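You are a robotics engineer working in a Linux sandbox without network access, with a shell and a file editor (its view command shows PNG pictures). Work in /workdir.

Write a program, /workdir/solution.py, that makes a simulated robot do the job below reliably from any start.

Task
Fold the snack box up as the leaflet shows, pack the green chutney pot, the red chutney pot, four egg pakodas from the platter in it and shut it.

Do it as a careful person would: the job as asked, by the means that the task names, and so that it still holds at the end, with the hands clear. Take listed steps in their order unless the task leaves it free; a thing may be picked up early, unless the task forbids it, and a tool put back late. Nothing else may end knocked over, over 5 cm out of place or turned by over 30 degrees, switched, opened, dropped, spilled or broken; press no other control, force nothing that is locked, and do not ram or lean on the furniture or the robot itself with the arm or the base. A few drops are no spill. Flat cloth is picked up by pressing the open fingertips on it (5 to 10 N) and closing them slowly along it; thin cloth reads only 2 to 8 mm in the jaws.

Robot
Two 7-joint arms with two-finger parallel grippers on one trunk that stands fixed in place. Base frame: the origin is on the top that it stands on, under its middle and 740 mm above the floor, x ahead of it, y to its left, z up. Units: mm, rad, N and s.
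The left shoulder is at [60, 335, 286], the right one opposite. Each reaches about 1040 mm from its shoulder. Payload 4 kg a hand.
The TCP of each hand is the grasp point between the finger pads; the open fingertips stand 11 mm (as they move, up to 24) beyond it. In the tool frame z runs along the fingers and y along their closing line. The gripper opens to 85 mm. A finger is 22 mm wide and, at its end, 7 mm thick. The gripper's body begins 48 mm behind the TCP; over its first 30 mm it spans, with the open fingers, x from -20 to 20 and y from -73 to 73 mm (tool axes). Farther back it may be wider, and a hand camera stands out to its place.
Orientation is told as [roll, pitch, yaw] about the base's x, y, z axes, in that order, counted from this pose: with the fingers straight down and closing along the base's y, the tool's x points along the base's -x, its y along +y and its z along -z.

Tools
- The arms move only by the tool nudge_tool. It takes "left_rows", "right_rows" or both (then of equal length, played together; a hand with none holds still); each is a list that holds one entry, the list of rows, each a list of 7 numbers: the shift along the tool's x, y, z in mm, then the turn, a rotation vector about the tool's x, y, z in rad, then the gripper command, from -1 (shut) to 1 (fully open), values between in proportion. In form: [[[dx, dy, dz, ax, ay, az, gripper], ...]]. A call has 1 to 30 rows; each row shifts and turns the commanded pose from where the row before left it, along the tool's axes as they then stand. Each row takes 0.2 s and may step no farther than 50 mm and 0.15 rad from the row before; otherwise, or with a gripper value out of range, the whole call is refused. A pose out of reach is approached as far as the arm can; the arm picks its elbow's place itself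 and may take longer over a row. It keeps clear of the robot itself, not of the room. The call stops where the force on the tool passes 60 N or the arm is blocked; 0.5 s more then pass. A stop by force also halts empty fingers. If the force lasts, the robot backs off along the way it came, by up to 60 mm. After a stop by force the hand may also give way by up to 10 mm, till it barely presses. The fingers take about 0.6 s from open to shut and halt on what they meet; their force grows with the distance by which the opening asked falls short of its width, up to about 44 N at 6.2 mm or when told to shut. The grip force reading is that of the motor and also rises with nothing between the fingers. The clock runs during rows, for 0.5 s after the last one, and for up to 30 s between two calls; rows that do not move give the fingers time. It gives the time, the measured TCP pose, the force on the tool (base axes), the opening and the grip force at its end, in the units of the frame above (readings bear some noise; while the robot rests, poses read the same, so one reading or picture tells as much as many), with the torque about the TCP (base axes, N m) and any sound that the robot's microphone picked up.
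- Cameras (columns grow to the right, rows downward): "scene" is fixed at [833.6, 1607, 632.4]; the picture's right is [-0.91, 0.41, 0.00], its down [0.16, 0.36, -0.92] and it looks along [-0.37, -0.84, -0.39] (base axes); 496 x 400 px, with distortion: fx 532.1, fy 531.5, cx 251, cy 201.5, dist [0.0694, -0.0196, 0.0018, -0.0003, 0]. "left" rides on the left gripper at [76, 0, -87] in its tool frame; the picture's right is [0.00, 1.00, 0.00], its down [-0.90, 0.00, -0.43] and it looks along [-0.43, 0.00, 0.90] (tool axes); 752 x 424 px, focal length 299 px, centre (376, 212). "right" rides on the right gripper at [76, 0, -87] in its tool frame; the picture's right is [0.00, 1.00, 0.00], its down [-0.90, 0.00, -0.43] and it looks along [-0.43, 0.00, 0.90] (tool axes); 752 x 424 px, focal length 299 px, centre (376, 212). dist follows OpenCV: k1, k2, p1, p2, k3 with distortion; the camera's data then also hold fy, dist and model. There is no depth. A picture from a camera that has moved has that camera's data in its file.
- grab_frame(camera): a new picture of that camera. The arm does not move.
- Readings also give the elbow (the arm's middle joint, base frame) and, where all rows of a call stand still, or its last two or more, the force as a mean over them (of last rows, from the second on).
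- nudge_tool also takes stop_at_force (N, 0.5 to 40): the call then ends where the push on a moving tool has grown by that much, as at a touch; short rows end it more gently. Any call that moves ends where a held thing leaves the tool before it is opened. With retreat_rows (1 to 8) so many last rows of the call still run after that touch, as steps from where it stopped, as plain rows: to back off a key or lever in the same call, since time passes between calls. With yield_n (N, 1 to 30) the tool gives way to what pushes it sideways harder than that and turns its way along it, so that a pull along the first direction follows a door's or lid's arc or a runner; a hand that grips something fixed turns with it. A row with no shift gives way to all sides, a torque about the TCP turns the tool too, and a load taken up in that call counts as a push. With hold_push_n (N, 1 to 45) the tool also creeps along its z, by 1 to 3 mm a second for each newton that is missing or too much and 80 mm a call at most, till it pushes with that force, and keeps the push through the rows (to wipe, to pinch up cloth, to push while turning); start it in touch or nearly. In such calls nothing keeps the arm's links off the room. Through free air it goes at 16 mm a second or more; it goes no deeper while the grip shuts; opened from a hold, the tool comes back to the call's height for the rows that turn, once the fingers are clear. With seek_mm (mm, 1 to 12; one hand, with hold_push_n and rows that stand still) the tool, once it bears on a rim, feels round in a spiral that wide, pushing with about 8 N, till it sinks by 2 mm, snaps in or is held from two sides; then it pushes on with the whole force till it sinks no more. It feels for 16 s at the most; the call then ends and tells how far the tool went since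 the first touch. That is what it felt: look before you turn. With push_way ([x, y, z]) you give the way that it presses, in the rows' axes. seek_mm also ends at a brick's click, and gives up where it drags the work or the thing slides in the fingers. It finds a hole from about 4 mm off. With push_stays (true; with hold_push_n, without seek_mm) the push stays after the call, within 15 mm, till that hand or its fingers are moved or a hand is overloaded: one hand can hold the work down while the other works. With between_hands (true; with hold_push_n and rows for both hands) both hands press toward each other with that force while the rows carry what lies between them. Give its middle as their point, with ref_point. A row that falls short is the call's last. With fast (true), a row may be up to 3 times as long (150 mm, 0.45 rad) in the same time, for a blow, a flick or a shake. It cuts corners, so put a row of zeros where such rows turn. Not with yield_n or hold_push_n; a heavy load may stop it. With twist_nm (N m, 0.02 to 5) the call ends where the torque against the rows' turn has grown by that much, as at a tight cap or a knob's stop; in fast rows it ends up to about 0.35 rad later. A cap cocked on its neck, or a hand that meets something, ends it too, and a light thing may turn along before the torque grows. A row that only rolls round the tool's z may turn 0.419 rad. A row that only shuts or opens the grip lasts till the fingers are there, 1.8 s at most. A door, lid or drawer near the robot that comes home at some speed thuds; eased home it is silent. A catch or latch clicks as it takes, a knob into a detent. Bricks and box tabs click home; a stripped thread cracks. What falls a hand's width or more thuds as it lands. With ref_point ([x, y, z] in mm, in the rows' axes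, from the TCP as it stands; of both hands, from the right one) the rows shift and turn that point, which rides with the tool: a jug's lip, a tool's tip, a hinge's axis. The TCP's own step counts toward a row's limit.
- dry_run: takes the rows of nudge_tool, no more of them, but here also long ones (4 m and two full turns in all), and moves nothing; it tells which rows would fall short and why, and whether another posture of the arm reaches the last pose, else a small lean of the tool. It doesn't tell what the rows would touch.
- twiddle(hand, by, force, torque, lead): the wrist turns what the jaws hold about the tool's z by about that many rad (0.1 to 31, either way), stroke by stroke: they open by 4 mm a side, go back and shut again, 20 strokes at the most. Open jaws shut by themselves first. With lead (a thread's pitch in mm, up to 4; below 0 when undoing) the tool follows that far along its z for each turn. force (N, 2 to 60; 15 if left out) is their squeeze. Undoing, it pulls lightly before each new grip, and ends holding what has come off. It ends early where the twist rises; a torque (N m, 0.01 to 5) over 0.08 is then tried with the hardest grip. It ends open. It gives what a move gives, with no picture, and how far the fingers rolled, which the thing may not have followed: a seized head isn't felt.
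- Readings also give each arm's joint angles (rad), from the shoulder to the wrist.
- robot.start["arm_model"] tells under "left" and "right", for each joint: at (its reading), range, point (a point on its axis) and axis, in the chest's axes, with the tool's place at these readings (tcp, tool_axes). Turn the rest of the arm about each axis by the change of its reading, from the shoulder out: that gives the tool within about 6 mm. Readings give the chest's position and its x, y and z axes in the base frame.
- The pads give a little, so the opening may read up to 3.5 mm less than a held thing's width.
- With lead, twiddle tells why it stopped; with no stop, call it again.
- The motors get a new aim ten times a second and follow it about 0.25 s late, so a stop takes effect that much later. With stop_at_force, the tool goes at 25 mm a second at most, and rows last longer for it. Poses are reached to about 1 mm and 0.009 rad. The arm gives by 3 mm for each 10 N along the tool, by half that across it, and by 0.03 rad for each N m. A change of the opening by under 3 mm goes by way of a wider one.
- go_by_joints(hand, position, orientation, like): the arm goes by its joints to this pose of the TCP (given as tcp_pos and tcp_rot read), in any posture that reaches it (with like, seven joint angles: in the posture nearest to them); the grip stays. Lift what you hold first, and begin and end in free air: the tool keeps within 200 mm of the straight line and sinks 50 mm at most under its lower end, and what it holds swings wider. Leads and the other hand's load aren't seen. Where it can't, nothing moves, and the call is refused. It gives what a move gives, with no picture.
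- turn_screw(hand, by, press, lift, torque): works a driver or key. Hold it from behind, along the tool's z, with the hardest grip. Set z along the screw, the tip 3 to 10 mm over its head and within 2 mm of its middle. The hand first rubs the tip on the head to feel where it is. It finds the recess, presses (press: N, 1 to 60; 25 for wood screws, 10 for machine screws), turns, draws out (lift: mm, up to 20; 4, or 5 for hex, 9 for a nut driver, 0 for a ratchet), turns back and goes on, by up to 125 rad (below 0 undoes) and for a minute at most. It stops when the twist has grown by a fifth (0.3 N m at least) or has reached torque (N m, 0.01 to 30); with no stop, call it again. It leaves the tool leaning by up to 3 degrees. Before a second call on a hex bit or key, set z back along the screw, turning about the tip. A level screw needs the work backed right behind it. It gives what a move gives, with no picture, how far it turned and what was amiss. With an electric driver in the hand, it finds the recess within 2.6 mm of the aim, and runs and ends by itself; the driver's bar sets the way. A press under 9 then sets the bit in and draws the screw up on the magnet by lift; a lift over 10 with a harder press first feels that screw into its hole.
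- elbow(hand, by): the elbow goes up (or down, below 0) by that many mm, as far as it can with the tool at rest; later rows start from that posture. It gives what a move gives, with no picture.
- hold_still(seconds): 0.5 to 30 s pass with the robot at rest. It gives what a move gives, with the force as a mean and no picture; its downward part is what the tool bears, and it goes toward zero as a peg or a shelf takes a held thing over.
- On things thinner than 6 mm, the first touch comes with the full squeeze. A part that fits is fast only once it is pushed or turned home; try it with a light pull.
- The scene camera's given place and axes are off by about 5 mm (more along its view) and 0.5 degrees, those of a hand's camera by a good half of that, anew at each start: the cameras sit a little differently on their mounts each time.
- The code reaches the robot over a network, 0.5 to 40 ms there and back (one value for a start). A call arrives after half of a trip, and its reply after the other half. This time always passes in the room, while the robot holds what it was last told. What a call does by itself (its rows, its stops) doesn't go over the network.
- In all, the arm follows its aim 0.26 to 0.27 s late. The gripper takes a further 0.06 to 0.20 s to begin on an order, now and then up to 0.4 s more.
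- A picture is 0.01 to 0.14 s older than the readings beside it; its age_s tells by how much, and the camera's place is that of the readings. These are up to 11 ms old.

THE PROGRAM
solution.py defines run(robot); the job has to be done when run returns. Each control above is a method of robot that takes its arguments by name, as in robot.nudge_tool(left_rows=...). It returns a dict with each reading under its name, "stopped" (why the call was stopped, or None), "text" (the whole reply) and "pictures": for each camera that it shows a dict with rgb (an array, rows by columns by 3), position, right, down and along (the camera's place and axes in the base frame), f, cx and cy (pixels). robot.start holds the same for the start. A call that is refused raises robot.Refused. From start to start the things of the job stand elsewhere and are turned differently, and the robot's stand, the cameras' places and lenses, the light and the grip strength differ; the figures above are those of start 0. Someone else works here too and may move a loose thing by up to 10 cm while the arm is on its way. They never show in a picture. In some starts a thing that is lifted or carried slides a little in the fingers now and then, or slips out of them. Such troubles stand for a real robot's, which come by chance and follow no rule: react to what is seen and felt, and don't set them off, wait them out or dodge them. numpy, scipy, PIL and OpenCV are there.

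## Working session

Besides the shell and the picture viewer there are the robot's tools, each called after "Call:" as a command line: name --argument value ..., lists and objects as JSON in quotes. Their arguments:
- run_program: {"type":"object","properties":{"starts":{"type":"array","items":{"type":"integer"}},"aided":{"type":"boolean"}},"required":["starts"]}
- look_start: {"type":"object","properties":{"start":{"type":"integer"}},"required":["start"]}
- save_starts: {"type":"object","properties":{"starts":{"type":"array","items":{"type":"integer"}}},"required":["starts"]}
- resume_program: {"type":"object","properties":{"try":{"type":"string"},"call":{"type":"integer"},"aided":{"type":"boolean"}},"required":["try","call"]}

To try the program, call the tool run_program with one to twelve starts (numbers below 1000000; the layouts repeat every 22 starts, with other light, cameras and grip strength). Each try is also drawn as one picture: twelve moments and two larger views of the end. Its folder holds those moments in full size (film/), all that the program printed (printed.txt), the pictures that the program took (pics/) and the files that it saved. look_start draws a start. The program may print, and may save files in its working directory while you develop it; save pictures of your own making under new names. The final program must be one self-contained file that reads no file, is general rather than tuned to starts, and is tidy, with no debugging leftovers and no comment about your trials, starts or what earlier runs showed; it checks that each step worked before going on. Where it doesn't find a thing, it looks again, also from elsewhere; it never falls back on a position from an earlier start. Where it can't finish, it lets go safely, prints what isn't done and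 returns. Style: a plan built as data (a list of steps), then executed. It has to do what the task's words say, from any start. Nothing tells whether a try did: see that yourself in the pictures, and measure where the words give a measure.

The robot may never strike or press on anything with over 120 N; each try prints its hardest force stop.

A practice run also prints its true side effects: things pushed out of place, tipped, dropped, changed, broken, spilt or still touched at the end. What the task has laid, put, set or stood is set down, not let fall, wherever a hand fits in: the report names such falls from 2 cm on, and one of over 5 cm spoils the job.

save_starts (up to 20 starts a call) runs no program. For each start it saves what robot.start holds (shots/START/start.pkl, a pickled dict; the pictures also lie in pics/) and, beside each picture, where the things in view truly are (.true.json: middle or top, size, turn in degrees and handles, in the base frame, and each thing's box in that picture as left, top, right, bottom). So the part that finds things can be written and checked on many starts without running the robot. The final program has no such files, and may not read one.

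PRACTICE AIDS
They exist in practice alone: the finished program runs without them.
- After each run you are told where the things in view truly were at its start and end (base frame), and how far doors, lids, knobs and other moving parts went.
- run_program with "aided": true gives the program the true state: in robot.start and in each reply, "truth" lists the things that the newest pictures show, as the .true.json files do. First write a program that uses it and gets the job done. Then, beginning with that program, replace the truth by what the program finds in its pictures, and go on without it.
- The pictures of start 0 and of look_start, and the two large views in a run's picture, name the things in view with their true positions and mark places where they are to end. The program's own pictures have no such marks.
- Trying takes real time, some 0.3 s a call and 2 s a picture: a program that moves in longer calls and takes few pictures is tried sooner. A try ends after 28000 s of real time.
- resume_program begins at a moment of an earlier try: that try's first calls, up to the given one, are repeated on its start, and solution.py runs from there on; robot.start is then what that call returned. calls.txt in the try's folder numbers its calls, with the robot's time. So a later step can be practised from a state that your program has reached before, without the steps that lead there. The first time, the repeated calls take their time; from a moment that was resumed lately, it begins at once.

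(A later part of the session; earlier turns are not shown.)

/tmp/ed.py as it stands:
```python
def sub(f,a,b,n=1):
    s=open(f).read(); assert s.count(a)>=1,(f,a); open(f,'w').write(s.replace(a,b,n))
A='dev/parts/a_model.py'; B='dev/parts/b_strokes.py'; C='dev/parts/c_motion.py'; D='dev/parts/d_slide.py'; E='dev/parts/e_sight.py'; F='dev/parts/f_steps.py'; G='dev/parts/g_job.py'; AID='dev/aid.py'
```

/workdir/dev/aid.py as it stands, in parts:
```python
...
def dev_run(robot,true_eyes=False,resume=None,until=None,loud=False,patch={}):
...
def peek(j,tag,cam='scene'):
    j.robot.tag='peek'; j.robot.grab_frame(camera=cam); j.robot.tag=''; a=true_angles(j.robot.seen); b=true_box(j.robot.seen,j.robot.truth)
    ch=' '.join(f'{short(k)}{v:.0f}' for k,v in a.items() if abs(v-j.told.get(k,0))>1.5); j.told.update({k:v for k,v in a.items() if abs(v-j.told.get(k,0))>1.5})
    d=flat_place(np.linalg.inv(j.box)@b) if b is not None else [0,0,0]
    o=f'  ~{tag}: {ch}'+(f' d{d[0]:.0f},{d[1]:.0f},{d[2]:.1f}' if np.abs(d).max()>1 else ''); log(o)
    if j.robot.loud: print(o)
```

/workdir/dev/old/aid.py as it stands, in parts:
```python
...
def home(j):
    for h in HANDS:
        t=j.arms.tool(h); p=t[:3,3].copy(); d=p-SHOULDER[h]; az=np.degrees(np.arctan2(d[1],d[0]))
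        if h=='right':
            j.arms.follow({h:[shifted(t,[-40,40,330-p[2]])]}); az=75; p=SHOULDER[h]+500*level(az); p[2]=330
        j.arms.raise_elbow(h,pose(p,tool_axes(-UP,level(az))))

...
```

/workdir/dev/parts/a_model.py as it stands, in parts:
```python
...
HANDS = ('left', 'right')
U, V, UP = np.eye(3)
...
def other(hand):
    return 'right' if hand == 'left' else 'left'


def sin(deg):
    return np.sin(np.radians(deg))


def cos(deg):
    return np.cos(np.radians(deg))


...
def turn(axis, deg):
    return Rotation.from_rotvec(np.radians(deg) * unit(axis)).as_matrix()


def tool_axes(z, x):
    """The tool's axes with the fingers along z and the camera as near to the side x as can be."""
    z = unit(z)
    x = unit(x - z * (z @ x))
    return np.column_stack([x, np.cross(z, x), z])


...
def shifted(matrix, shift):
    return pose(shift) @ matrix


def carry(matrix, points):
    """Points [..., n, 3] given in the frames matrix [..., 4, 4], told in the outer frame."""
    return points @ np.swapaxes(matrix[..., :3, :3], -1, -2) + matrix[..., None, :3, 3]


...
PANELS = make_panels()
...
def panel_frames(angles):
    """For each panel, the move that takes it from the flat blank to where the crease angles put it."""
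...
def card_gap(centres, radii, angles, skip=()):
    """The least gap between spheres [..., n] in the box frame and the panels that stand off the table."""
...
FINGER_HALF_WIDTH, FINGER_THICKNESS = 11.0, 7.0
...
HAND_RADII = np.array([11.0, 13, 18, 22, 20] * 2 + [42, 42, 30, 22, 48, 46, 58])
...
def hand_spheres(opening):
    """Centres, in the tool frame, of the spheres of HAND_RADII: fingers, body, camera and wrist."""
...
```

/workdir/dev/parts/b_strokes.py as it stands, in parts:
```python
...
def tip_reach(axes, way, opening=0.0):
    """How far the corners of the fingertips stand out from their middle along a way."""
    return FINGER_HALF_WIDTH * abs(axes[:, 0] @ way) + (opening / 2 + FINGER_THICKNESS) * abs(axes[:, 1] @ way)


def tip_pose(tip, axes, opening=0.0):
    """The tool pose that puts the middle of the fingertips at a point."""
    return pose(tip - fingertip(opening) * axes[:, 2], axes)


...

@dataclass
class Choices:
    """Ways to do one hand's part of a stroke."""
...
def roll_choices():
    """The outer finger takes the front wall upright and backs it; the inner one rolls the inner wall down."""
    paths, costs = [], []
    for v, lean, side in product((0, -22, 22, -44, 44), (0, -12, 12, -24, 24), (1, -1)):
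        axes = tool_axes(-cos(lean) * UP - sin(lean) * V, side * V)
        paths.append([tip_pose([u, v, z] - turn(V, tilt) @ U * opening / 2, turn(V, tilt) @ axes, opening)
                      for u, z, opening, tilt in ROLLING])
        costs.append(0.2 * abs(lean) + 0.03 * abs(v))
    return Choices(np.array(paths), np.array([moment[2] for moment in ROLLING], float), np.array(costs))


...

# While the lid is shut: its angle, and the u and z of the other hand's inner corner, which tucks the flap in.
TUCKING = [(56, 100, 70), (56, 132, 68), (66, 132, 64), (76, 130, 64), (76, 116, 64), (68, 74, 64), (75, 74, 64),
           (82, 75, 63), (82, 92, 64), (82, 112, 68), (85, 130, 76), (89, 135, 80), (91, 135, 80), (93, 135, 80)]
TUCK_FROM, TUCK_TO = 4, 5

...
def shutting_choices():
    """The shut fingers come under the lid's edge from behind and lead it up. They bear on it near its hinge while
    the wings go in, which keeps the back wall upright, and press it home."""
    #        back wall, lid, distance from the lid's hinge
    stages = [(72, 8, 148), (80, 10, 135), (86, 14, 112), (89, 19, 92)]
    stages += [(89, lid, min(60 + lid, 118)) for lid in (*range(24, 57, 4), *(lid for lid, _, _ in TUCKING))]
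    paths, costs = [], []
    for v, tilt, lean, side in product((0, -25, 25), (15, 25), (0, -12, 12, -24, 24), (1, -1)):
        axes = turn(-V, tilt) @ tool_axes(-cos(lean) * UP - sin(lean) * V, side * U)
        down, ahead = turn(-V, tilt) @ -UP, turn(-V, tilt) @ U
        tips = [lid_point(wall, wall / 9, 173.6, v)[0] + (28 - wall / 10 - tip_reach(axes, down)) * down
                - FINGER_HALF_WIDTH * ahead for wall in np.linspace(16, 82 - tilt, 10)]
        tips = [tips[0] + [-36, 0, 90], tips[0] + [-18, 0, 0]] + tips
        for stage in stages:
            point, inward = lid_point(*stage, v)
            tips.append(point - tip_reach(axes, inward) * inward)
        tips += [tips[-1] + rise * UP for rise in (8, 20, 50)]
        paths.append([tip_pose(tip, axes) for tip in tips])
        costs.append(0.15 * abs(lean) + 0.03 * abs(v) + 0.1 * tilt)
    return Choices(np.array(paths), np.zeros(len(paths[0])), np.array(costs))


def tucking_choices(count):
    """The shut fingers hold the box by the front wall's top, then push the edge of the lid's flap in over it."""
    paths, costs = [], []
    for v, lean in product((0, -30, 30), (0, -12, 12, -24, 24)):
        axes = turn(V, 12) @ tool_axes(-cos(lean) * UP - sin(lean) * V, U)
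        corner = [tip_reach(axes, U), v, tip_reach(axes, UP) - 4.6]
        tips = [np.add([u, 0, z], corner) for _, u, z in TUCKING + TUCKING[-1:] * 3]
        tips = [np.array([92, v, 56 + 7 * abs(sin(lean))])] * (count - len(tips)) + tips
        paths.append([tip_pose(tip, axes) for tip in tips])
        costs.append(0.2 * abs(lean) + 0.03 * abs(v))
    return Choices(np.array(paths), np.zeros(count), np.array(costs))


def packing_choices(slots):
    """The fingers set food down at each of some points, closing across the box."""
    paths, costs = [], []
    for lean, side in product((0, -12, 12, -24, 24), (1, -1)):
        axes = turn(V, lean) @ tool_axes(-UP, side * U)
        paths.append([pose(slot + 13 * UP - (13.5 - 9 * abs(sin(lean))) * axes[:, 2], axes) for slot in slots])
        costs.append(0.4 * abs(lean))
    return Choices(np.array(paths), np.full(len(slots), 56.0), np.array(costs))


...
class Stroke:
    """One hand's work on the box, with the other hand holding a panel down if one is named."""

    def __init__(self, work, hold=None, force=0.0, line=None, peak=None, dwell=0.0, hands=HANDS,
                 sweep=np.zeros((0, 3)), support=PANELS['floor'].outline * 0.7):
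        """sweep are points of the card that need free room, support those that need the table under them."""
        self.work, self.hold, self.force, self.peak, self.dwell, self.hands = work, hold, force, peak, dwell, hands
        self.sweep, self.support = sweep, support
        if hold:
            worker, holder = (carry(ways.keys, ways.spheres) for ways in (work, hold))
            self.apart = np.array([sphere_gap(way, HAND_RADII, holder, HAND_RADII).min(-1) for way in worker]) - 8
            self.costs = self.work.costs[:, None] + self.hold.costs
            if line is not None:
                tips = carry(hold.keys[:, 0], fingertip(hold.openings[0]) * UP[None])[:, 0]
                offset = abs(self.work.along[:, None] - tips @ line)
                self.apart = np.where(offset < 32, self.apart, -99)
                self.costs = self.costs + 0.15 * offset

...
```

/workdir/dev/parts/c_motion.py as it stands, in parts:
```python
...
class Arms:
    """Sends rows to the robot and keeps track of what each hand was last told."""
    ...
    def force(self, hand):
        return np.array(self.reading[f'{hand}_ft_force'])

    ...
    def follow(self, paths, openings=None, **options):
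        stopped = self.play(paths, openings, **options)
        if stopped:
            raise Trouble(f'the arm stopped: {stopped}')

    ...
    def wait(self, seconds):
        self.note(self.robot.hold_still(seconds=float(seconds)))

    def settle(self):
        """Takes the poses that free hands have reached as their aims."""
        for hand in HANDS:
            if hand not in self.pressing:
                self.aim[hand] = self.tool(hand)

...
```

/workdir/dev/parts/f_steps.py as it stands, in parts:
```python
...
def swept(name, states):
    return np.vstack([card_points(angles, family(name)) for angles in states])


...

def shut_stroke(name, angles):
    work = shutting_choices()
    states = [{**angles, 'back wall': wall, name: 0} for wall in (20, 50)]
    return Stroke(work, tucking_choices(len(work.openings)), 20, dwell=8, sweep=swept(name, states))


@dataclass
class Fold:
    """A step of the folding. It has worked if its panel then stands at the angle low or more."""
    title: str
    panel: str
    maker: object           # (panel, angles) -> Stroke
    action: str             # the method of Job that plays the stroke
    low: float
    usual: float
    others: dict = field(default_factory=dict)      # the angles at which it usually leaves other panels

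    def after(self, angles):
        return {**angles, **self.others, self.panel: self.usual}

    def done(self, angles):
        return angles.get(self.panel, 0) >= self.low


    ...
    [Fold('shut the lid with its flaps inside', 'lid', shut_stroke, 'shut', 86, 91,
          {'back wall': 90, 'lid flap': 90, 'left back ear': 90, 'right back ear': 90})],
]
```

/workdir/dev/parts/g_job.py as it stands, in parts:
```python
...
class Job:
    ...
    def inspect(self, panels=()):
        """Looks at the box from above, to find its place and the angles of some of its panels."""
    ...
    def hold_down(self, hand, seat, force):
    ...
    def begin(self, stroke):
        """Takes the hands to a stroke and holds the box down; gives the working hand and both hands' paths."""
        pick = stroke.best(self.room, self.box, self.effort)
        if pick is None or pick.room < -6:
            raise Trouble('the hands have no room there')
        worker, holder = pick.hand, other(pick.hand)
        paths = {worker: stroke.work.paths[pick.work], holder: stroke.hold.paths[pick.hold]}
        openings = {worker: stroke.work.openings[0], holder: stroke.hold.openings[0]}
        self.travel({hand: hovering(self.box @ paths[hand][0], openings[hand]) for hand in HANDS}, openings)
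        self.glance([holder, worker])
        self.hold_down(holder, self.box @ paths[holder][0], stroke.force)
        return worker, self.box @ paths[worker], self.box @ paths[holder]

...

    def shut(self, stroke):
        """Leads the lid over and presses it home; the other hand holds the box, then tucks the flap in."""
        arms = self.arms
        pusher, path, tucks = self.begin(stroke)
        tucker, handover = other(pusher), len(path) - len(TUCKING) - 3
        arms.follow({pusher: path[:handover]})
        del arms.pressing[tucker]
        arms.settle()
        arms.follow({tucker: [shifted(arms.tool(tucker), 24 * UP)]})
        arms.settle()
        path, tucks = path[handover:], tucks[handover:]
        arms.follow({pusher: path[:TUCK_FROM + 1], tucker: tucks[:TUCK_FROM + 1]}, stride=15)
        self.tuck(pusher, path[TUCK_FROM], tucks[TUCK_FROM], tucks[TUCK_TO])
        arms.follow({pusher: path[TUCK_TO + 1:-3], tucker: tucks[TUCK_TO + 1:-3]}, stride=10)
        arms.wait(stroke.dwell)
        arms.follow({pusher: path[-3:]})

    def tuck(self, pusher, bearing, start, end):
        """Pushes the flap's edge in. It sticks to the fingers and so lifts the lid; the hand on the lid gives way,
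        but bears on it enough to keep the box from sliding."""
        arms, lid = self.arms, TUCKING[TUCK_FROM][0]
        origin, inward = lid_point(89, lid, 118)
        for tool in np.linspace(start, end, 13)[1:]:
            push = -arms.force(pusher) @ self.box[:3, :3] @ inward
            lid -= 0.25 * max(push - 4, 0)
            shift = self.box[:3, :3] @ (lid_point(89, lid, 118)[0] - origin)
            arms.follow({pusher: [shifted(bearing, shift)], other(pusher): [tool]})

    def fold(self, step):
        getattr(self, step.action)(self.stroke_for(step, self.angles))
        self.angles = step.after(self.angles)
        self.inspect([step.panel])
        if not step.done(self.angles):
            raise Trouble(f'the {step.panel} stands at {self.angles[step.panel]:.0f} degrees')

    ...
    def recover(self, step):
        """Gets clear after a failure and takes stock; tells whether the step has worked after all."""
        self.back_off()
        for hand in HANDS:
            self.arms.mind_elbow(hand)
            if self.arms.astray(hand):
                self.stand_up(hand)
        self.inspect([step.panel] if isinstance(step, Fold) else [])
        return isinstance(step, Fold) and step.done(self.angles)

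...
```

Call:
resume_program --try "062_start3" --call 477 --aided true

```text
start 3: the program ran to its end; ended at 893 s after 29 calls; force stops 0; side effects: none; picture: runs/067_start3/film.png
truly, at the start (base frame, mm): snack box middle [247.0, 432.0, 2.0], turned 161.0 degrees; green chutney pot middle [433.0, 700.0, 26.0], turned 19.0 degrees; snack box inside top [247.0, 430.0, 3.0], turned 161.0 degrees; red chutney pot middle [506.0, 726.0, 26.0], turned 19.0 degrees; egg pakoda middle [534.0, 647.0, 25.0], turned 49.0 degrees; egg pakoda middle [461.0, 621.0, 25.0], turned -21.0 degrees; egg pakoda middle [560.0, 576.0, 25.0], turned -91.0 degrees; egg pakoda middle [486.0, 550.0, 25.0], turned -161.0 degrees; platter middle [496.0, 640.0, 6.0], turned 19.0 degrees; snack box inner wall middle [306.0, 600.0, 2.0], turned to 0.0 degrees (shut 90.0, open 0.0); snack box left front ear middle [393.0, 506.0, 2.0], turned to -0.0 degrees (shut 90.0, open 0.0); snack box wall top middle [296.0, 572.0, 2.0], turned to -0.0 degrees (shut 90.0, open 0.0); snack box front wall middle [286.0, 544.0, 2.0], turned to -0.0 degrees (shut 90.0, open 0.0); snack box leaflet middle [353.0, 54.0, 133.0], turned -139.0 degrees; snack box right front ear middle [179.0, 580.0, 2.0], turned to -0.0 degrees (shut 90.0, open 0.0); snack box left side middle [354.0, 395.0, 2.0], turned to 0.0 degrees (shut 90.0, open 0.0)
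truly, at the end (base frame, mm): snack box middle [288.0, 478.0, 2.0], turned 29.0 degrees; egg pakoda middle [277.0, 423.0, 16.0], turned -152.0 degrees; egg pakoda middle [342.0, 451.0, 16.0], turned 126.0 degrees; snack box lid flap middle [316.0, 428.0, 171.0], turned to -5.5 degrees (shut 90.0, open 0.0); snack box left lid wing middle [209.0, 450.0, 91.0], turned to 87.3 degrees (shut 90.0, open 0.0); snack box lid middle [274.0, 503.0, 106.0], turned to 61.0 degrees (shut 90.0, open 0.0); snack box wall top middle [331.0, 401.0, 55.0], turned to 78.3 degrees (shut 90.0, open 0.0); snack box left side middle [212.0, 436.0, 28.0], turned to 89.3 degrees (shut 90.0, open 0.0); snack box inner wall middle [329.0, 404.0, 30.0], turned to 100.7 degrees (shut 90.0, open 0.0); snack box front wall middle [332.0, 398.0, 28.0], turned to 89.6 degrees (shut 90.0, open 0.0); snack box right lid wing middle [353.0, 530.0, 91.0], turned to 89.7 degrees (shut 90.0, open 0.0); snack box back wall middle [242.0, 561.0, 28.0], turned to 82.7 degrees (shut 90.0, open 0.0); snack box right side middle [364.0, 520.0, 28.0], turned to 89.3 degrees (shut 90.0, open 0.0); platter middle [498.0, 640.0, 6.0], turned 20.0 degrees; snack box leaflet middle [357.0, 45.0, 133.0], turned -141.0 degrees
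truly, parts that move: snack box inner wall turns from 90 (shut) to 0 (open) degrees: 0 at the start, 0 to 100.7 on the way, 100.7 at the end; snack box left front ear turns from 90 (shut) to 0 (open) degrees: -0 at the start, -0 to 89.6 on the way, 89.6 at the end; snack box wall top turns from 90 (shut) to 0 (open) degrees: -0 at the start, -0 to 78.5 on the way, 78.3 at the end; snack box front wall turns from 90 (shut) to 0 (open) degrees: -0 at the start, -0 to 90.6 on the way, 89.6 at the end; snack box right front ear turns from 90 (shut) to 0 (open) degrees: -0 at the start, -0 to -0 on the way, -0 at the end; snack box left side turns from 90 (shut) to 0 (open) degrees: 0 at the start, 0 to 89.3 on the way, 89.3 at the end; snack box lid flap turns from 90 (shut) to 0 (open) degrees: 50.2 at the start, -34 to 50.2 on the way, -5.5 at the end; snack box left lid wing turns from 90 (shut) to 0 (open) degrees: 85.1 at the start, 85.1 to 87.9 on the way, 87.3 at the end
#1 t853 hold0 | L 82,711,157 F1,-1,0 w18 g0 de59 | R 188,412,255 F0,1,0 w50 g0 de106 
#479 t855 nudg7 | L -343,25,129 F-0,-0,-0 w0 g30 de48 | R 92,-2,79 F-0,-0,1 w0 g34 de50 
#482 t856 nudg3 | R 93,0,57 F-0,0,3 w0 g33 de50 
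#483 t858 nudg5 | R 93,0,56 F0,-1,18 w0 g34 de53 
#484 t864 nudg28 | L 3,23,124 F-2,1,1 w0 g32 de12 | R 100,3,56 F8,-2,22 w0 g32 de56 
#485 t865 nudg1 | R 96,-3,58 F-0,-0,-0 w0 g34 de51 
#486 t868 nudg10 | L 20,27,88 F-1,0,1 w0 g32 de7 | R 127,0,64 F0,0,-0 w0 g34 de55 
  ~before: lf-5 l74 wt78 fw90 iw101 rwg90 rw89 lwg87 bw90 lw89 d5,4,-2.7
#488 t868 nudg1 | L 20,27,89 F-1,0,1 w0 g32 de8 | R 124,1,64 F2,0,1 w0 g34 de59 
#489 t869 nudg1 | L 20,27,88 F-1,0,1 w0 g30 de8 | R 121,0,64 F2,1,1 w0 g34 de58 
#490 t870 nudg1 | L 20,27,88 F-1,1,2 w0 g32 de8 | R 118,0,63 F2,-0,-0 w0 g34 de57 
#491 t870 nudg1 | L 20,27,88 F-0,-0,-0 w0 g30 de7 | R 113,-1,65 F2,2,0 w0 g34 de55 
#492 t871 nudg1 | L 20,27,88 F-1,-1,1 w0 g30 de7 | R 111,-1,65 F2,-0,2 w0 g34 de54 
#493 t872 nudg1 | L 20,27,88 F-0,-1,1 w0 g32 de8 | R 106,-2,65 F2,-1,0 w0 g34 de54 
#494 t873 nudg1 | L 20,27,88 F0,1,1 w0 g30 de7 | R 103,-0,65 F2,-1,1 w0 g33 de51 
#495 t873 nudg1 | L 20,27,88 F-0,-1,1 w0 g30 de7 | R 99,-1,65 F3,-0,-0 w0 g34 de51 
#496 t874 nudg1 | L 20,27,88 F-1,-1,1 w0 g30 de8 | R 96,-1,65 F2,-0,0 w0 g33 de49 
#497 t875 nudg1 | L 20,27,88 F-1,-0,-0 w0 g32 de8 | R 93,0,66 F2,0,1 w0 g34 de51 
#498 t876 nudg1 | L 20,27,88 F-1,1,0 w0 g32 de7 | R 90,0,65 F3,-0,-0 w0 g34 de46 
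#499 t876 nudg1 | L 20,27,88 F-1,1,1 w0 g32 de7 | R 85,0,65 F1,0,-0 w0 g34 de48 
  ~after: lf-31 l81 bw87 d-26,7,-5.2
#501 t880 nudg13 | L 24,27,61 F-2,0,14 w0 g31 de5 | R 147,-1,80 F1,0,-0 w0 g33 de61 
#502 t889 hold0 | L 24,27,61 F-1,-0,12 w0 g32 de3 | R 147,-1,80 F0,-0,0 w0 g33 de61 
#503 t890 nudg3 | L 24,26,108 F-1,-0,1 w0 g30 de9 
#504 t893 nudg7 | L -325,187,158 F-0,1,0 w0 g30 de15 | R 30,-116,239 F-0,-0,-1 w0 g34 de69 
shut the lid with its flaps inside: the lid stands at 61 degrees
 [t893, 131s]
```

```bash
cd /workdir; python - <<'E'
exec(open('/tmp/ed.py').read())
s=open(B).read()
i=s.index("# While the lid is shut"); j=s.index("TUCK_FROM, TUCK_TO")
s=s[:i]+'''# While the lid is shut: its angle, and the u and z of the other hand's inner corner, which tucks the flap in.
TUCKING = [(48, 96, 74), (48, 140, 70), (62, 150, 64), (76, 140, 64), (76, 116, 64), (68, 74, 64), (75, 74, 64),
           (82, 75, 63), (82, 92, 64), (82, 112, 68), (85, 130, 76), (89, 135, 80), (91, 135, 80), (93, 135, 80)]
'''+s[j:]
s=s.replace("range(24, 57, 4)","range(24, 49, 4)")
i=s.index("        axes = turn(V, 12) @ tool_axes(-cos(lean)"); j=s.index("        costs.append(0.2 * abs(lean) + 0.03 * abs(v))\n    return Choices(np.array(paths), np.zeros(count)")
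s=s[:i]+'''        holding, tucking = (turn(V, tilt) @ tool_axes(-cos(lean) * UP - sin(lean) * V, U) for tilt in (26, 12))
        corner = [tip_reach(tucking, U), v, tip_reach(tucking, UP) - 4.6]
        path = [tip_pose(np.add([u, 0, z], corner), tucking if lid > 50 else holding)
                for lid, u, z in TUCKING + TUCKING[-1:] * 3]
        paths.append([tip_pose([95, v, 54 + 7 * abs(sin(lean))], holding)] * (count - len(path)) + path)
'''+s[j:]
open(B,'w').write(s)
E
cat > /tmp/t.py <<'E'
exec(open('/workdir/dev/lib.py').read())
w=shutting_choices(); t=tucking_choices(len(w.openings))
lids=[*range(24,49,4),*(l for l,_,_ in TUCKING)]; n=len(lids)
for fl in (10,50):
  print([ (l,round(card_gap(carry(t.paths[:,len(w.openings)-3-n+i],hand_spheres(0)),HAND_RADII,{'back wall':89,'lid':l-2,'lid flap':fl,'left wing':88,'right wing':88}).min())) for i,l in enumerate(lids[:12])])
E
python /tmp/t.py
```

```text
[(24, 95), (28, 83), (32, 73), (36, 63), (40, 53), (44, 45), (48, 39), (48, 50), (48, 92), (62, 41), (76, 24), (76, 1)]
[(24, 95), (28, 83), (32, 73), (36, 63), (40, 52), (44, 39), (48, 26), (48, 34), (48, 78), (62, 47), (76, 31), (76, 8)]
```

Call:
resume_program --try "062_start3" --call 477 --aided true

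```text
start 3: the program ran to its end; ended at 894 s after 30 calls; force stops 0; side effects: none; picture: runs/068_start3/film.png
truly, at the start (base frame, mm): snack box middle [247.0, 432.0, 2.0], turned 161.0 degrees; green chutney pot middle [433.0, 700.0, 26.0], turned 19.0 degrees; snack box inside top [247.0, 430.0, 3.0], turned 161.0 degrees; red chutney pot middle [506.0, 726.0, 26.0], turned 19.0 degrees; egg pakoda middle [534.0, 647.0, 25.0], turned 49.0 degrees; egg pakoda middle [461.0, 621.0, 25.0], turned -21.0 degrees; egg pakoda middle [560.0, 576.0, 25.0], turned -91.0 degrees; egg pakoda middle [486.0, 550.0, 25.0], turned -161.0 degrees; platter middle [496.0, 640.0, 6.0], turned 19.0 degrees; snack box inner wall middle [306.0, 600.0, 2.0], turned to 0.0 degrees (shut 90.0, open 0.0); snack box left front ear middle [393.0, 506.0, 2.0], turned to -0.0 degrees (shut 90.0, open 0.0); snack box wall top middle [296.0, 572.0, 2.0], turned to -0.0 degrees (shut 90.0, open 0.0); snack box front wall middle [286.0, 544.0, 2.0], turned to -0.0 degrees (shut 90.0, open 0.0); snack box leaflet middle [353.0, 54.0, 133.0], turned -139.0 degrees; snack box right front ear middle [179.0, 580.0, 2.0], turned to -0.0 degrees (shut 90.0, open 0.0); snack box left side middle [354.0, 395.0, 2.0], turned to 0.0 degrees (shut 90.0, open 0.0)
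truly, at the end (base frame, mm): snack box middle [301.0, 445.0, 2.0], turned 33.0 degrees; snack box inside top [300.0, 447.0, 3.0], turned 33.0 degrees; snack box left lid wing middle [230.0, 403.0, 30.0], turned to 88.0 degrees (shut 90.0, open 0.0); snack box left side middle [228.0, 399.0, 28.0], turned to 89.5 degrees (shut 90.0, open 0.0); snack box lid middle [299.0, 450.0, 51.0], turned to 92.1 degrees (shut 90.0, open 0.0); snack box wall top middle [349.0, 371.0, 55.0], turned to 78.3 degrees (shut 90.0, open 0.0); snack box inner wall middle [347.0, 374.0, 30.0], turned to 100.8 degrees (shut 90.0, open 0.0); snack box left back ear middle [205.0, 489.0, 28.0], turned to 89.6 degrees (shut 90.0, open 0.0); snack box lid flap middle [345.0, 377.0, 26.0], turned to 88.1 degrees (shut 90.0, open 0.0); snack box front wall middle [351.0, 368.0, 28.0], turned to 89.6 degrees (shut 90.0, open 0.0); snack box back wall middle [252.0, 523.0, 28.0], turned to 90.0 degrees (shut 90.0, open 0.0); snack box right lid wing middle [369.0, 491.0, 30.0], turned to 89.8 degrees (shut 90.0, open 0.0); snack box right side middle [375.0, 492.0, 28.0], turned to 89.5 degrees (shut 90.0, open 0.0); platter middle [498.0, 640.0, 6.0], turned 20.0 degrees; snack box leaflet middle [357.0, 45.0, 133.0], turned -141.0 degrees
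truly, parts that move: snack box inner wall turns from 90 (shut) to 0 (open) degrees: 0 at the start, 0 to 100.8 on the way, 100.8 at the end; snack box left front ear turns from 90 (shut) to 0 (open) degrees: -0 at the start, -0 to 89.6 on the way, 89.6 at the end; snack box wall top turns from 90 (shut) to 0 (open) degrees: -0 at the start, -0 to 78.3 on the way, 78.3 at the end; snack box front wall turns from 90 (shut) to 0 (open) degrees: -0 at the start, -0 to 89.6 on the way, 89.6 at the end; snack box right front ear turns from 90 (shut) to 0 (open) degrees: -0 at the start, -0 to -0 on the way, -0 at the end; snack box left side turns from 90 (shut) to 0 (open) degrees: 0 at the start, 0 to 89.5 on the way, 89.5 at the end; snack box lid flap turns from 90 (shut) to 0 (open) degrees: 50.2 at the start, 50.2 to 115.3 on the way, 88.1 at the end; snack box left lid wing turns from 90 (shut) to 0 (open) degrees: 85.1 at the start, 85.1 to 88 on the way, 88 at the end
#1 t853 hold0 | L 82,711,157 F1,-1,0 w18 g0 de59 | R 188,412,255 F0,1,0 w50 g0 de106 
#479 t855 nudg7 | L -344,25,128 F-0,-0,-0 w0 g30 de47 | R 96,-3,80 F-0,-1,0 w0 g34 de90 
#480 t857 elbo0 | R 96,-2,80 F-0,-0,0 w0 g34 de6 
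#483 t858 nudg3 | R 95,1,56 F0,-1,2 w0 g34 de9 
#484 t860 nudg5 | R 98,1,54 F-0,-1,18 w0 g32 de10 
#485 t865 nudg26 | L -15,25,135 F-1,0,-0 w0 g31 de16 | R 99,1,53 F0,-1,19 w0 g32 de11 
#486 t866 nudg1 | R 101,-1,59 F0,1,-0 w0 g34 de11 
#487 t869 nudg12 | L 21,26,89 F-0,0,2 w0 g32 de13 | R 128,-2,63 F2,-0,-0 w0 g33 de9 
  ~before: lf51 l73 wt78 fw90 iw101 rwg90 rw89 lwg87 rbe90 d9,1,-1.1
#489 t870 nudg1 | L 20,26,90 F-2,-1,5 w0 g31 de14 | R 125,-1,62 F2,-1,1 w0 g32 de9 
#490 t870 nudg1 | L 19,26,90 F-2,0,5 w0 g32 de11 | R 123,-1,61 F4,-0,-0 w0 g32 de15 
#491 t871 nudg1 | L 19,26,91 F-3,1,6 w0 g32 de10 | R 119,-1,60 F4,-1,-1 w0 g31 de11 
#492 t872 nudg1 | L 18,26,93 F-3,1,6 w0 g32 de11 | R 117,-1,61 F4,0,0 w0 g31 de10 
#493 t873 nudg1 | L 18,26,95 F-4,-0,5 w0 g32 de9 | R 112,-1,61 F3,1,-0 w0 g32 de13 
#494 t873 nudg1 | L 18,26,95 F-3,-0,4 w0 g32 de10 | R 108,-1,62 F2,-0,1 w0 g31 de13 
#495 t874 nudg1 | L 18,25,95 F-2,0,5 w0 g32 de9 | R 104,-2,63 F2,1,0 w0 g32 de13 
#496 t875 nudg1 | L 18,25,96 F-2,-0,4 w0 g32 de10 | R 100,-1,63 F2,-0,0 w0 g32 de13 
#497 t876 nudg1 | L 18,25,96 F-1,-0,3 w0 g32 de10 | R 97,-1,64 F2,-1,-0 w0 g32 de10 
#498 t876 nudg1 | L 17,25,96 F-2,0,4 w0 g32 de10 | R 93,-1,64 F2,0,0 w0 g32 de16 
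#499 t877 nudg1 | L 18,25,96 F-1,1,3 w0 g32 de10 | R 90,-1,64 F2,-1,0 w0 g32 de11 
#500 t878 nudg1 | L 18,25,95 F-2,0,4 w0 g32 de8 | R 85,-1,63 F2,-0,1 w0 g32 de13 
  ~after: lf115 l70 d8,-0,-1.1
#502 t881 nudg13 | L 26,25,58 F0,0,2 w0 g32 de6 | R 148,-1,79 F-1,0,0 w0 g33 de13 
#503 t889 hold0 | L 26,25,58 F-0,-0,0 w0 g32 de6 | R 147,-1,79 F-0,-1,0 w0 g34 de13 
#504 t890 nudg3 | L 26,24,108 F1,1,-0 w0 g30 de12 
#505 t894 nudg7 | L -326,188,157 F0,-0,-1 w0 g30 de26 | R 29,-116,239 F0,-1,-0 w0 g34 de54 
The box is folded, packed and shut.
@507 l: lfe90 rfe90 lw90 lbe83/90 bw90 l92 lf88 [t894, 134s]
```

```bash
cd /workdir; python - <<'E'
exec(open('/tmp/ed.py').read())
s=open(B).read()
i=s.index("# While the lid is shut"); j=s.index("def packing_choices")
s=s[:i]+'''# While the lid is shut: its angle, and the u and z of the other hand's inner corner, which tucks the flap in.
LEAVING = [(56, 100, 74), (56, 140, 70)]
MENDING = [(70, 165, 100), (80, 150, 125), (82, 114, 122), (82, 113, 90), (82, 112, 66), (82, 107, 57),
           *[(82, 101, 51)] * 30, (82, 116, 54), (78, 130, 60)]       # bends a flap down that has lost its crease
TUCKING = [(76, 140, 64), (76, 118, 64), (68, 75, 64), (75, 75, 64), (82, 76, 63), (82, 92, 64), (82, 112, 68),
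           (85, 130, 76), (89, 135, 80), (91, 135, 80), (93, 135, 80)]
LIFT_OFF = (8, 20, 50)


def lid_point(wall, lid, along, v=0.0):
    """A point on the lid's outer face at a distance from its hinge, and the way into the face."""
    frame = panel_frames({'back wall': wall, 'lid': lid})['lid']
    return carry(frame, np.array([[-145 - along, v, 0]]))[0], frame[:3, 2]


def shutting_choices(moments, leading):
    """The shut fingers come under the lid's edge from behind and lead it up. They bear on it near its hinge while
    the wings go in, which keeps the back wall upright, and press it home."""
    #        back wall, lid, distance from the lid's hinge
    stages = [(72, 8, 148), (80, 10, 135), (86, 14, 112), (89, 19, 92)] if leading else []
    stages += [(89, lid, min(60 + lid, 118))
               for lid in [*(range(24, 57, 4) if leading else ()), *(lid for lid, _, _ in moments)]]
    paths, costs = [], []
    for v, tilt, lean, side in product((0, -25, 25), (15, 25), (0, -12, 12, -24, 24), (1, -1)):
        axes = turn(-V, tilt) @ tool_axes(-cos(lean) * UP - sin(lean) * V, side * U)
        down, ahead = turn(-V, tilt) @ -UP, turn(-V, tilt) @ U
        tips = [lid_point(wall, wall / 9, 173.6, v)[0] + (28 - wall / 10 - tip_reach(axes, down)) * down
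                - FINGER_HALF_WIDTH * ahead for wall in np.linspace(16, 82 - tilt, 10)]
        tips = [tips[0] + [-36, 0, 90], tips[0] + [-18, 0, 0]] + tips if leading else []
        for stage in stages:
            point, inward = lid_point(*stage, v)
            tips.append(point - tip_reach(axes, inward) * inward)
        tips += [tips[-1] + rise * UP for rise in LIFT_OFF]
        paths.append([tip_pose(tip, axes) for tip in tips])
        costs.append(0.15 * abs(lean) + 0.03 * abs(v) + 0.1 * tilt)
    return Choices(np.array(paths), np.zeros(len(paths[0])), np.array(costs))


def tucking_choices(moments, count):
    """The shut fingers hold the box by the front wall's top, then push the edge of the lid's flap in over it."""
    paths, costs = [], []
    for v, lean in product((0, -30, 30), (0, -12, 12, -24, 24)):
        holding, tucking = (turn(V, tilt) @ tool_axes(-cos(lean) * UP - sin(lean) * V, U) for tilt in (26, 12))
        corner = [tip_reach(tucking, U), v, tip_reach(tucking, UP) - 4.6]
        path = [tip_pose(np.add([u, 0, z], corner), tucking if lid > 60 else holding)
                for lid, u, z in moments + moments[-1:] * len(LIFT_OFF)]
        paths.append([tip_pose([94, v, 55 + 7 * abs(sin(lean))], holding)] * (count - len(path)) + path)
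        costs.append(0.2 * abs(lean) + 0.03 * abs(v))
    return Choices(np.array(paths), np.zeros(count), np.array(costs))


'''+s[j:]
open(B,'w').write(s)
s=open(F).read()
i=s.index("def shut_stroke"); j=s.index("@dataclass\nclass Fold")
s=s[:i]+'''def shut_stroke(name, angles):
    """A lid that an earlier attempt has left half shut needs no leading up, and the box no holding."""
    leading = angles[name] < 35
    moments = LEAVING if leading else [(angles[name] - 14, 175, 90)]
    moments = moments + (MENDING if angles['lid flap'] < 33 else []) + TUCKING
    work = shutting_choices(moments, leading)
    states = [{**angles, 'back wall': wall, name: 0} for wall in (20, 50)] if leading else [angles]
    return Stroke(work, tucking_choices(moments, len(work.openings)), 20 * leading, dwell=8,
                  peak=-len(LIFT_OFF), handover=-len(moments) - len(LIFT_OFF), sweep=swept(name, states))


'''+s[j:]
s=s.replace("    others: dict = field(default_factory=dict)      # the angles at which it usually leaves other panels\n","    others: dict = field(default_factory=dict)      # the angles at which it usually leaves other panels\n")
open(F,'w').write(s)
sub(B,"""peak=None, dwell=0.0, hands=HANDS,
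                 sweep=np.zeros((0, 3)), support=PANELS['floor'].outline * 0.7):
        \"\"\"sweep are points of the card that need free room, support those that need the table under them.\"\"\"""","""peak=None, dwell=0.0, handover=None, hands=HANDS,
                 sweep=np.zeros((0, 3)), support=PANELS['floor'].outline * 0.7):
        \"\"\"The crease sets for dwell seconds at the moment peak; the holding hand lets go at the moment handover.
        sweep are points of the card that need free room, support those that need the table under them.\"\"\"""")
sub(B,"self.sweep, self.support = sweep, support","self.handover, self.sweep, self.support = handover, sweep, support")
sub(G,"""        self.hold_down(holder, self.box @ paths[holder][0], stroke.force)
""","""        if stroke.force:
            self.hold_down(holder, self.box @ paths[holder][0], stroke.force)
""")
s=open(G).read()
i=s.index("    def shut(self"); j=s.index("    def fold(self")
s=s[:i]+'''    def shut(self, stroke):
        """Leads the lid over and presses it home; the other hand holds the box, then tucks the flap in."""
        arms = self.arms
        pusher, path, tucks = self.begin(stroke)
        tucker, touch = other(pusher), stroke.peak - len(TUCKING) + 1
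        if stroke.force:
            arms.follow({pusher: path[:stroke.handover]})
            del arms.pressing[tucker]
            arms.settle()
            arms.follow({tucker: [shifted(arms.tool(tucker), 24 * UP)]})
            arms.settle()
        arms.follow({pusher: path[stroke.handover:touch + 1], tucker: tucks[stroke.handover:touch + 1]}, stride=15)
        self.tuck(pusher, path[touch], tucks[touch], tucks[touch + 1])
        arms.follow({pusher: path[touch + 2:stroke.peak], tucker: tucks[touch + 2:stroke.peak]}, stride=10)
        arms.wait(stroke.dwell)
        arms.follow({pusher: path[stroke.peak:]})

    def tuck(self, pusher, bearing, start, end):
        """Pushes the flap's edge in. It sticks to the fingers and so lifts the lid; the hand on the lid gives way,
        but bears on it enough to keep the box from sliding."""
        arms, lid = self.arms, TUCKING[0][0]
        origin, inward = lid_point(89, lid, 118)
        for tool in np.linspace(start, end, 13)[1:]:
            push = -arms.force(pusher) @ self.box[:3, :3] @ inward
            lid -= 0.25 * max(push - 4, 0)
            shift = self.box[:3, :3] @ (lid_point(89, lid, 118)[0] - origin)
            arms.follow({pusher: [shifted(bearing, shift)], other(pusher): [tool]})

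'''+s[j:]
s=s.replace("""        self.inspect([step.panel])
        if not step.done""","""        self.inspect(step.watched())
        if not step.done""").replace("self.inspect([step.panel] if isinstance(step, Fold) else [])","self.inspect(step.watched() if isinstance(step, Fold) else [])")
open(G,'w').write(s)
sub(F,"""    def done(self, angles):""","""    def watched(self):
        return [self.panel, *self.also]

    def done(self, angles):""")
sub(F,"leaves other panels\n","leaves other panels\n    also: tuple = ()        # other panels whose angles are looked at after it\n")
sub(F,"'right back ear': 90})],","'right back ear': 90}, ('lid flap',))],")
E
ls runs/067_start3/*.pkl | tr '\n' ' '; tail -3 runs/067_start3/calls.txt; tail -3 runs/067_start3/log.txt | cut -c1-100
cat > solution.py <<'E'
exec(open('/workdir/dev/aid.py').read())
T0_=Job.tuck
def tuck(j,*a):
    peek(j,'before'); j.robot.loud=False; T0_(j,*a); j.robot.loud=True; peek(j,'after')
def survey(j): j.robot.loud=True; j.failures=1; j.angles.update({'lid':61,'back wall':85,'lid flap':-5}); j.inspect(['lid','lid flap']); j.failures=0
R0=restore
def restore(j,*a): R0(j,*a); j.survey=lambda:survey(j)
def run(robot):
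    try:
        dev_run(robot,true_eyes=True,resume=('062_start3',477),loud=True,patch=dict(tuck=tuck,recover=lambda j,s:sys.exit()))
    except SystemExit: pass
E
```

```text
runs/067_start3/log.pkl runs/067_start3/p480_right.pkl runs/067_start3/p481_left.pkl runs/067_start3/p487_scene.pkl runs/067_start3/p500_scene.pkl runs/067_start3/p505_right.pkl runs/067_start3/p506_scene.pkl 504 892.7 s nudge_tool
505 892.7 s grab_frame
506 892.7 s grab_frame
#502 t889 hold0 | L 24,27,61 F-1,-0,12 w0 g32 de3 | R 147,-1,80 F0,-0,0 w0 g33 de61 
#503 t890 nudg3 | L 24,26,108 F-1,-0,1 w0 g30 de9 
#504 t893 nudg7 | L -325,187,158 F-0,1,0 w0 g30 de15 | R 30,-116,239 F-0,-0,-1 w0 g34 de69 
```

Call:
resume_program --try "067_start3" --call 506 --aided true

```text
start 3: the program ran to its end; ended at 940 s after 31 calls; force stops 0; side effects: none; picture: runs/069_start3/film.png
truly, at the start (base frame, mm): snack box middle [247.0, 432.0, 2.0], turned 161.0 degrees; green chutney pot middle [433.0, 700.0, 26.0], turned 19.0 degrees; snack box inside top [247.0, 430.0, 3.0], turned 161.0 degrees; red chutney pot middle [506.0, 726.0, 26.0], turned 19.0 degrees; egg pakoda middle [534.0, 647.0, 25.0], turned 49.0 degrees; egg pakoda middle [461.0, 621.0, 25.0], turned -21.0 degrees; egg pakoda middle [560.0, 576.0, 25.0], turned -91.0 degrees; egg pakoda middle [486.0, 550.0, 25.0], turned -161.0 degrees; platter middle [496.0, 640.0, 6.0], turned 19.0 degrees; snack box inner wall middle [306.0, 600.0, 2.0], turned to 0.0 degrees (shut 90.0, open 0.0); snack box left front ear middle [393.0, 506.0, 2.0], turned to -0.0 degrees (shut 90.0, open 0.0); snack box wall top middle [296.0, 572.0, 2.0], turned to -0.0 degrees (shut 90.0, open 0.0); snack box front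 wall middle [286.0, 544.0, 2.0], turned to -0.0 degrees (shut 90.0, open 0.0); snack box leaflet middle [353.0, 54.0, 133.0], turned -139.0 degrees; snack box right front ear middle [179.0, 580.0, 2.0], turned to -0.0 degrees (shut 90.0, open 0.0); snack box left side middle [354.0, 395.0, 2.0], turned to 0.0 degrees (shut 90.0, open 0.0)
truly, at the end (base frame, mm): snack box middle [278.0, 512.0, 2.0], turned 25.0 degrees; green chutney pot middle [219.0, 553.0, 17.0], turned -45.0 degrees; snack box inside top [277.0, 514.0, 3.0], turned 25.0 degrees; red chutney pot middle [284.0, 574.0, 17.0], turned -114.0 degrees; egg pakoda middle [249.0, 494.0, 16.0], turned -18.0 degrees; egg pakoda middle [308.0, 527.0, 16.0], turned -94.0 degrees; egg pakoda middle [264.0, 455.0, 16.0], turned -156.0 degrees; egg pakoda middle [331.0, 478.0, 16.0], turned 123.0 degrees; snack box lid flap middle [303.0, 458.0, 168.0], turned to -5.4 degrees (shut 90.0, open 0.0); snack box right lid wing middle [347.0, 558.0, 89.0], turned to 89.4 degrees (shut 90.0, open 0.0); snack box lid middle [266.0, 537.0, 104.0], turned to 61.9 degrees (shut 90.0, open 0.0); snack box right side middle [356.0, 549.0, 28.0], turned to 89.3 degrees (shut 90.0, open 0.0); snack box left lid wing middle [197.0, 488.0, 89.0], turned to 87.3 degrees (shut 90.0, open 0.0); snack box back wall middle [237.0, 598.0, 28.0], turned to 83.0 degrees (shut 90.0, open 0.0); snack box wall top middle [315.0, 432.0, 55.0], turned to 78.1 degrees (shut 90.0, open 0.0); snack box inner wall middle [313.0, 435.0, 30.0], turned to 101.0 degrees (shut 90.0, open 0.0)
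truly, parts that move: snack box inner wall turns from 90 (shut) to 0 (open) degrees: 0 at the start, 0 to 101 on the way, 101 at the end; snack box left front ear turns from 90 (shut) to 0 (open) degrees: -0 at the start, -0 to 90.8 on the way, 89.6 at the end; snack box wall top turns from 90 (shut) to 0 (open) degrees: -0 at the start, -0 to 78.5 on the way, 78.1 at the end; snack box front wall turns from 90 (shut) to 0 (open) degrees: -0 at the start, -0 to 90.6 on the way, 89.6 at the end; snack box right front ear turns from 90 (shut) to 0 (open) degrees: -0 at the start, -0 to -0 on the way, -0 at the end; snack box left side turns from 90 (shut) to 0 (open) degrees: 0 at the start, 0 to 89.3 on the way, 89.3 at the end; snack box lid flap turns from 90 (shut) to 0 (open) degrees: 50.2 at the start, -36.7 to 50.2 on the way, -5.4 at the end; snack box left lid wing turns from 90 (shut) to 0 (open) degrees: 85.1 at the start, 85.1 to 88 on the way, 87.3 at the end
#1 t894 hold0 | L 269,826,158 F-0,0,-1 w0 g30 de16 | R 217,362,240 F-1,0,-0 w0 g34 de150 
#479 t896 nudg7 | R 89,-58,284 F1,-0,0 w50 g0 de92 
#480 t898 elbo0 | R 90,-58,284 F-0,0,1 w50 g0 de9 
#483 t903 nudg12 | L -21,26,132 F-0,-0,-1 w0 g30 de19 | R 185,-29,87 F-1,-0,-1 w0 g32 de33 
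#486 t910 nudg30 | L 22,25,74 F1,1,-0 w0 g30 de15 | R 112,-28,51 F2,-1,6 w0 g32 de4 
#487 t915 nudg23 | L 18,26,85 F-1,-0,0 w0 g32 de16 | R 129,-29,61 F-1,0,0 w0 g32 de3 
  ~before: l80 lf6 wt78 fw90 rwg90 iw101 rw89 lwg88 rbe89 bw86 lw89 d-1,0,0.1
  ~after: lf-10 l83 d-35,7,-4.0
#502 t927 nudg13 | L 22,26,59 F0,0,11 w0 g32 de12 | R 145,-29,78 F0,1,-1 w0 g32 de8 
#503 t936 hold0 | L 22,26,59 F-2,-2,10 w0 g32 de12 | R 145,-29,78 F0,0,1 w0 g32 de8 
#504 t937 nudg3 | L 22,25,105 F0,0,0 w0 g30 de17 
#505 t939 nudg7 | L -62,90,247 F0,-0,0 w0 g30 de115 | R 158,-153,236 F0,0,-0 w0 g33 de2 
#506 t940 elbo0 | L -62,90,247 F-0,-0,1 w0 g30 de56 
shut the lid with its flaps inside: the lid stands at 62 degrees
 [t940, 248s]
```

```bash
cd /workdir; python - <<'E'
exec(open('/tmp/ed.py').read())
s=open(B).read()
i=s.index("MENDING = "); j=s.index("TUCKING = [")
s=s[:i]+'''MENDING = [(70, 165, 100), (76, 150, 130), (76, 117, 126), (76, 118, 70), (76, 116, 52), (76, 111, 43), (76, 104, 44),
           (76, 98, 50), *[(76, 95, 57)] * 30, (76, 116, 60)]       # bends a flap down that has lost its crease
'''+s[j:]
open(B,'w').write(s)
E
cat >> solution.py <<'E'
P0=Arms.follow
def follow(a,paths,openings=None,**k):
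    n=len(next(iter(paths.values())))
    if k.get('stride')==15:
        for i,j in ((0,6),(6,7),(7,8),(8,9),(9,10),(10,n)):
            P0(a,{h:p[i:j] for h,p in paths.items()},**k); peek(a.robot.job,j)
    else: P0(a,paths,openings,**k)
Arms.follow=follow
E
```

```text
(no output)
```

Call:
resume_program --try "067_start3" --call 506 --aided true

```text
start 3: the program ran to its end; ended at 944 s after 42 calls; force stops 0; side effects: none; picture: runs/070_start3/film.png
truly, at the start (base frame, mm): snack box middle [247.0, 432.0, 2.0], turned 161.0 degrees; green chutney pot middle [433.0, 700.0, 26.0], turned 19.0 degrees; snack box inside top [247.0, 430.0, 3.0], turned 161.0 degrees; red chutney pot middle [506.0, 726.0, 26.0], turned 19.0 degrees; egg pakoda middle [534.0, 647.0, 25.0], turned 49.0 degrees; egg pakoda middle [461.0, 621.0, 25.0], turned -21.0 degrees; egg pakoda middle [560.0, 576.0, 25.0], turned -91.0 degrees; egg pakoda middle [486.0, 550.0, 25.0], turned -161.0 degrees; platter middle [496.0, 640.0, 6.0], turned 19.0 degrees; snack box inner wall middle [306.0, 600.0, 2.0], turned to 0.0 degrees (shut 90.0, open 0.0); snack box left front ear middle [393.0, 506.0, 2.0], turned to -0.0 degrees (shut 90.0, open 0.0); snack box wall top middle [296.0, 572.0, 2.0], turned to -0.0 degrees (shut 90.0, open 0.0); snack box front wall middle [286.0, 544.0, 2.0], turned to -0.0 degrees (shut 90.0, open 0.0); snack box leaflet middle [353.0, 54.0, 133.0], turned -139.0 degrees; snack box right front ear middle [179.0, 580.0, 2.0], turned to -0.0 degrees (shut 90.0, open 0.0); snack box left side middle [354.0, 395.0, 2.0], turned to 0.0 degrees (shut 90.0, open 0.0)
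truly, at the end (base frame, mm): snack box middle [277.0, 513.0, 2.0], turned 25.0 degrees; green chutney pot middle [218.0, 554.0, 17.0], turned -45.0 degrees; snack box inside top [276.0, 515.0, 3.0], turned 25.0 degrees; red chutney pot middle [283.0, 576.0, 17.0], turned -113.0 degrees; egg pakoda middle [248.0, 495.0, 16.0], turned -18.0 degrees; egg pakoda middle [308.0, 528.0, 16.0], turned -94.0 degrees; egg pakoda middle [264.0, 455.0, 16.0], turned -156.0 degrees; egg pakoda middle [331.0, 479.0, 16.0], turned 123.0 degrees; snack box lid flap middle [303.0, 458.0, 167.0], turned to -5.5 degrees (shut 90.0, open 0.0); snack box right lid wing middle [346.0, 559.0, 88.0], turned to 89.4 degrees (shut 90.0, open 0.0); snack box lid middle [266.0, 537.0, 104.0], turned to 62.2 degrees (shut 90.0, open 0.0); snack box right side middle [356.0, 550.0, 28.0], turned to 89.3 degrees (shut 90.0, open 0.0); snack box left lid wing middle [197.0, 488.0, 88.0], turned to 87.4 degrees (shut 90.0, open 0.0); snack box back wall middle [236.0, 599.0, 28.0], turned to 83.0 degrees (shut 90.0, open 0.0); snack box wall top middle [315.0, 433.0, 55.0], turned to 78.3 degrees (shut 90.0, open 0.0); snack box inner wall middle [313.0, 436.0, 30.0], turned to 100.8 degrees (shut 90.0, open 0.0)
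truly, parts that move: snack box inner wall turns from 90 (shut) to 0 (open) degrees: 0 at the start, 0 to 100.8 on the way, 100.8 at the end; snack box left front ear turns from 90 (shut) to 0 (open) degrees: -0 at the start, -0 to -0 on the way, -0 at the end; snack box wall top turns from 90 (shut) to 0 (open) degrees: -0 at the start, -0 to 78.3 on the way, 78.3 at the end; snack box front wall turns from 90 (shut) to 0 (open) degrees: -0 at the start, -0 to 89.6 on the way, 89.6 at the end; snack box right front ear turns from 90 (shut) to 0 (open) degrees: -0 at the start, -0 to -0 on the way, -0 at the end; snack box left side turns from 90 (shut) to 0 (open) degrees: 0 at the start, 0 to 89.3 on the way, 89.3 at the end; snack box lid flap turns from 90 (shut) to 0 (open) degrees: -5.5 at the start, -40 to 3.8 on the way, -5.5 at the end; snack box left lid wing turns from 90 (shut) to 0 (open) degrees: 87.3 at the start, 87.3 to 88 on the way, 87.4 at the end
#1 t894 hold0 | L 269,826,158 F-0,0,-1 w0 g30 de16 | R 217,362,240 F-1,0,-0 w0 g34 de150 
#479 t896 nudg7 | R 90,-59,284 F1,-0,0 w50 g0 de92 
#480 t898 elbo0 | R 90,-58,283 F-0,0,1 w50 g0 de10 
#483 t903 nudg11 | L -20,27,132 F-0,-0,-1 w0 g30 de18 | R 184,3,89 F-1,-0,-1 w0 g32 de49 
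#486 t907 nudg17 | L 20,25,85 F0,1,0 w0 g32 de17 | R 126,3,50 F0,-1,0 w0 g33 de11 
  ~6: lf4 wt78 l80 fw90 iw101 rwg90 rw89 lwg88 bw86 lw89 d-2,0,-0.1
#488 t908 nudg1 | L 20,25,85 F0,1,0 w0 g32 de17 | R 120,1,41 F0,0,0 w0 g32 de10 
  ~7:  d-2,0,-0.1
#490 t909 nudg1 | L 20,25,85 F0,-0,0 w0 g32 de17 | R 114,2,43 F3,-1,1 w0 g32 de12 
  ~8: lf-1 d-7,1,-0.6
#492 t910 nudg1 | L 20,25,85 F-2,1,1 w0 g32 de17 | R 108,2,50 F1,-1,0 w0 g33 de7 
  ~9: lf-11 d-11,2,-1.3
#494 t910 nudg1 | L 20,25,86 F-1,0,2 w0 g32 de14 | R 105,2,56 F0,0,-0 w0 g32 de9 
  ~10: lf-18 d-11,2,-1.3
#496 t917 nudg30 | L 20,25,85 F-0,0,1 w0 g32 de15 | R 115,2,59 F-0,-0,1 w0 g32 de9 
#497 t919 nudg5 | L 20,25,85 F-1,-0,0 w0 g32 de15 | R 128,1,64 F-0,-1,1 w0 g33 de12 
  ~42: lf-6 d-11,2,-1.3
  ~before:  d-11,2,-1.3
  ~after: lf-15 l83 d-35,7,-3.4
#513 t930 nudg13 | L 24,25,59 F0,-1,13 w0 g32 de12 | R 144,2,80 F-0,0,0 w0 g32 de13 
#514 t939 hold0 | L 23,25,58 F1,-1,11 w0 g32 de12 | R 144,2,80 F1,0,-1 w0 g33 de13 
#515 t940 nudg3 | L 25,26,104 F-0,-0,0 w0 g30 de14 
#516 t942 nudg7 | L -64,91,246 F-0,-0,0 w0 g30 de127 | R 156,-154,239 F-1,1,0 w0 g33 de16 
#517 t944 elbo0 | L -65,90,246 F0,0,-0 w0 g30 de56 
shut the lid with its flaps inside: the lid stands at 62 degrees
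 [t944, 144s]
```

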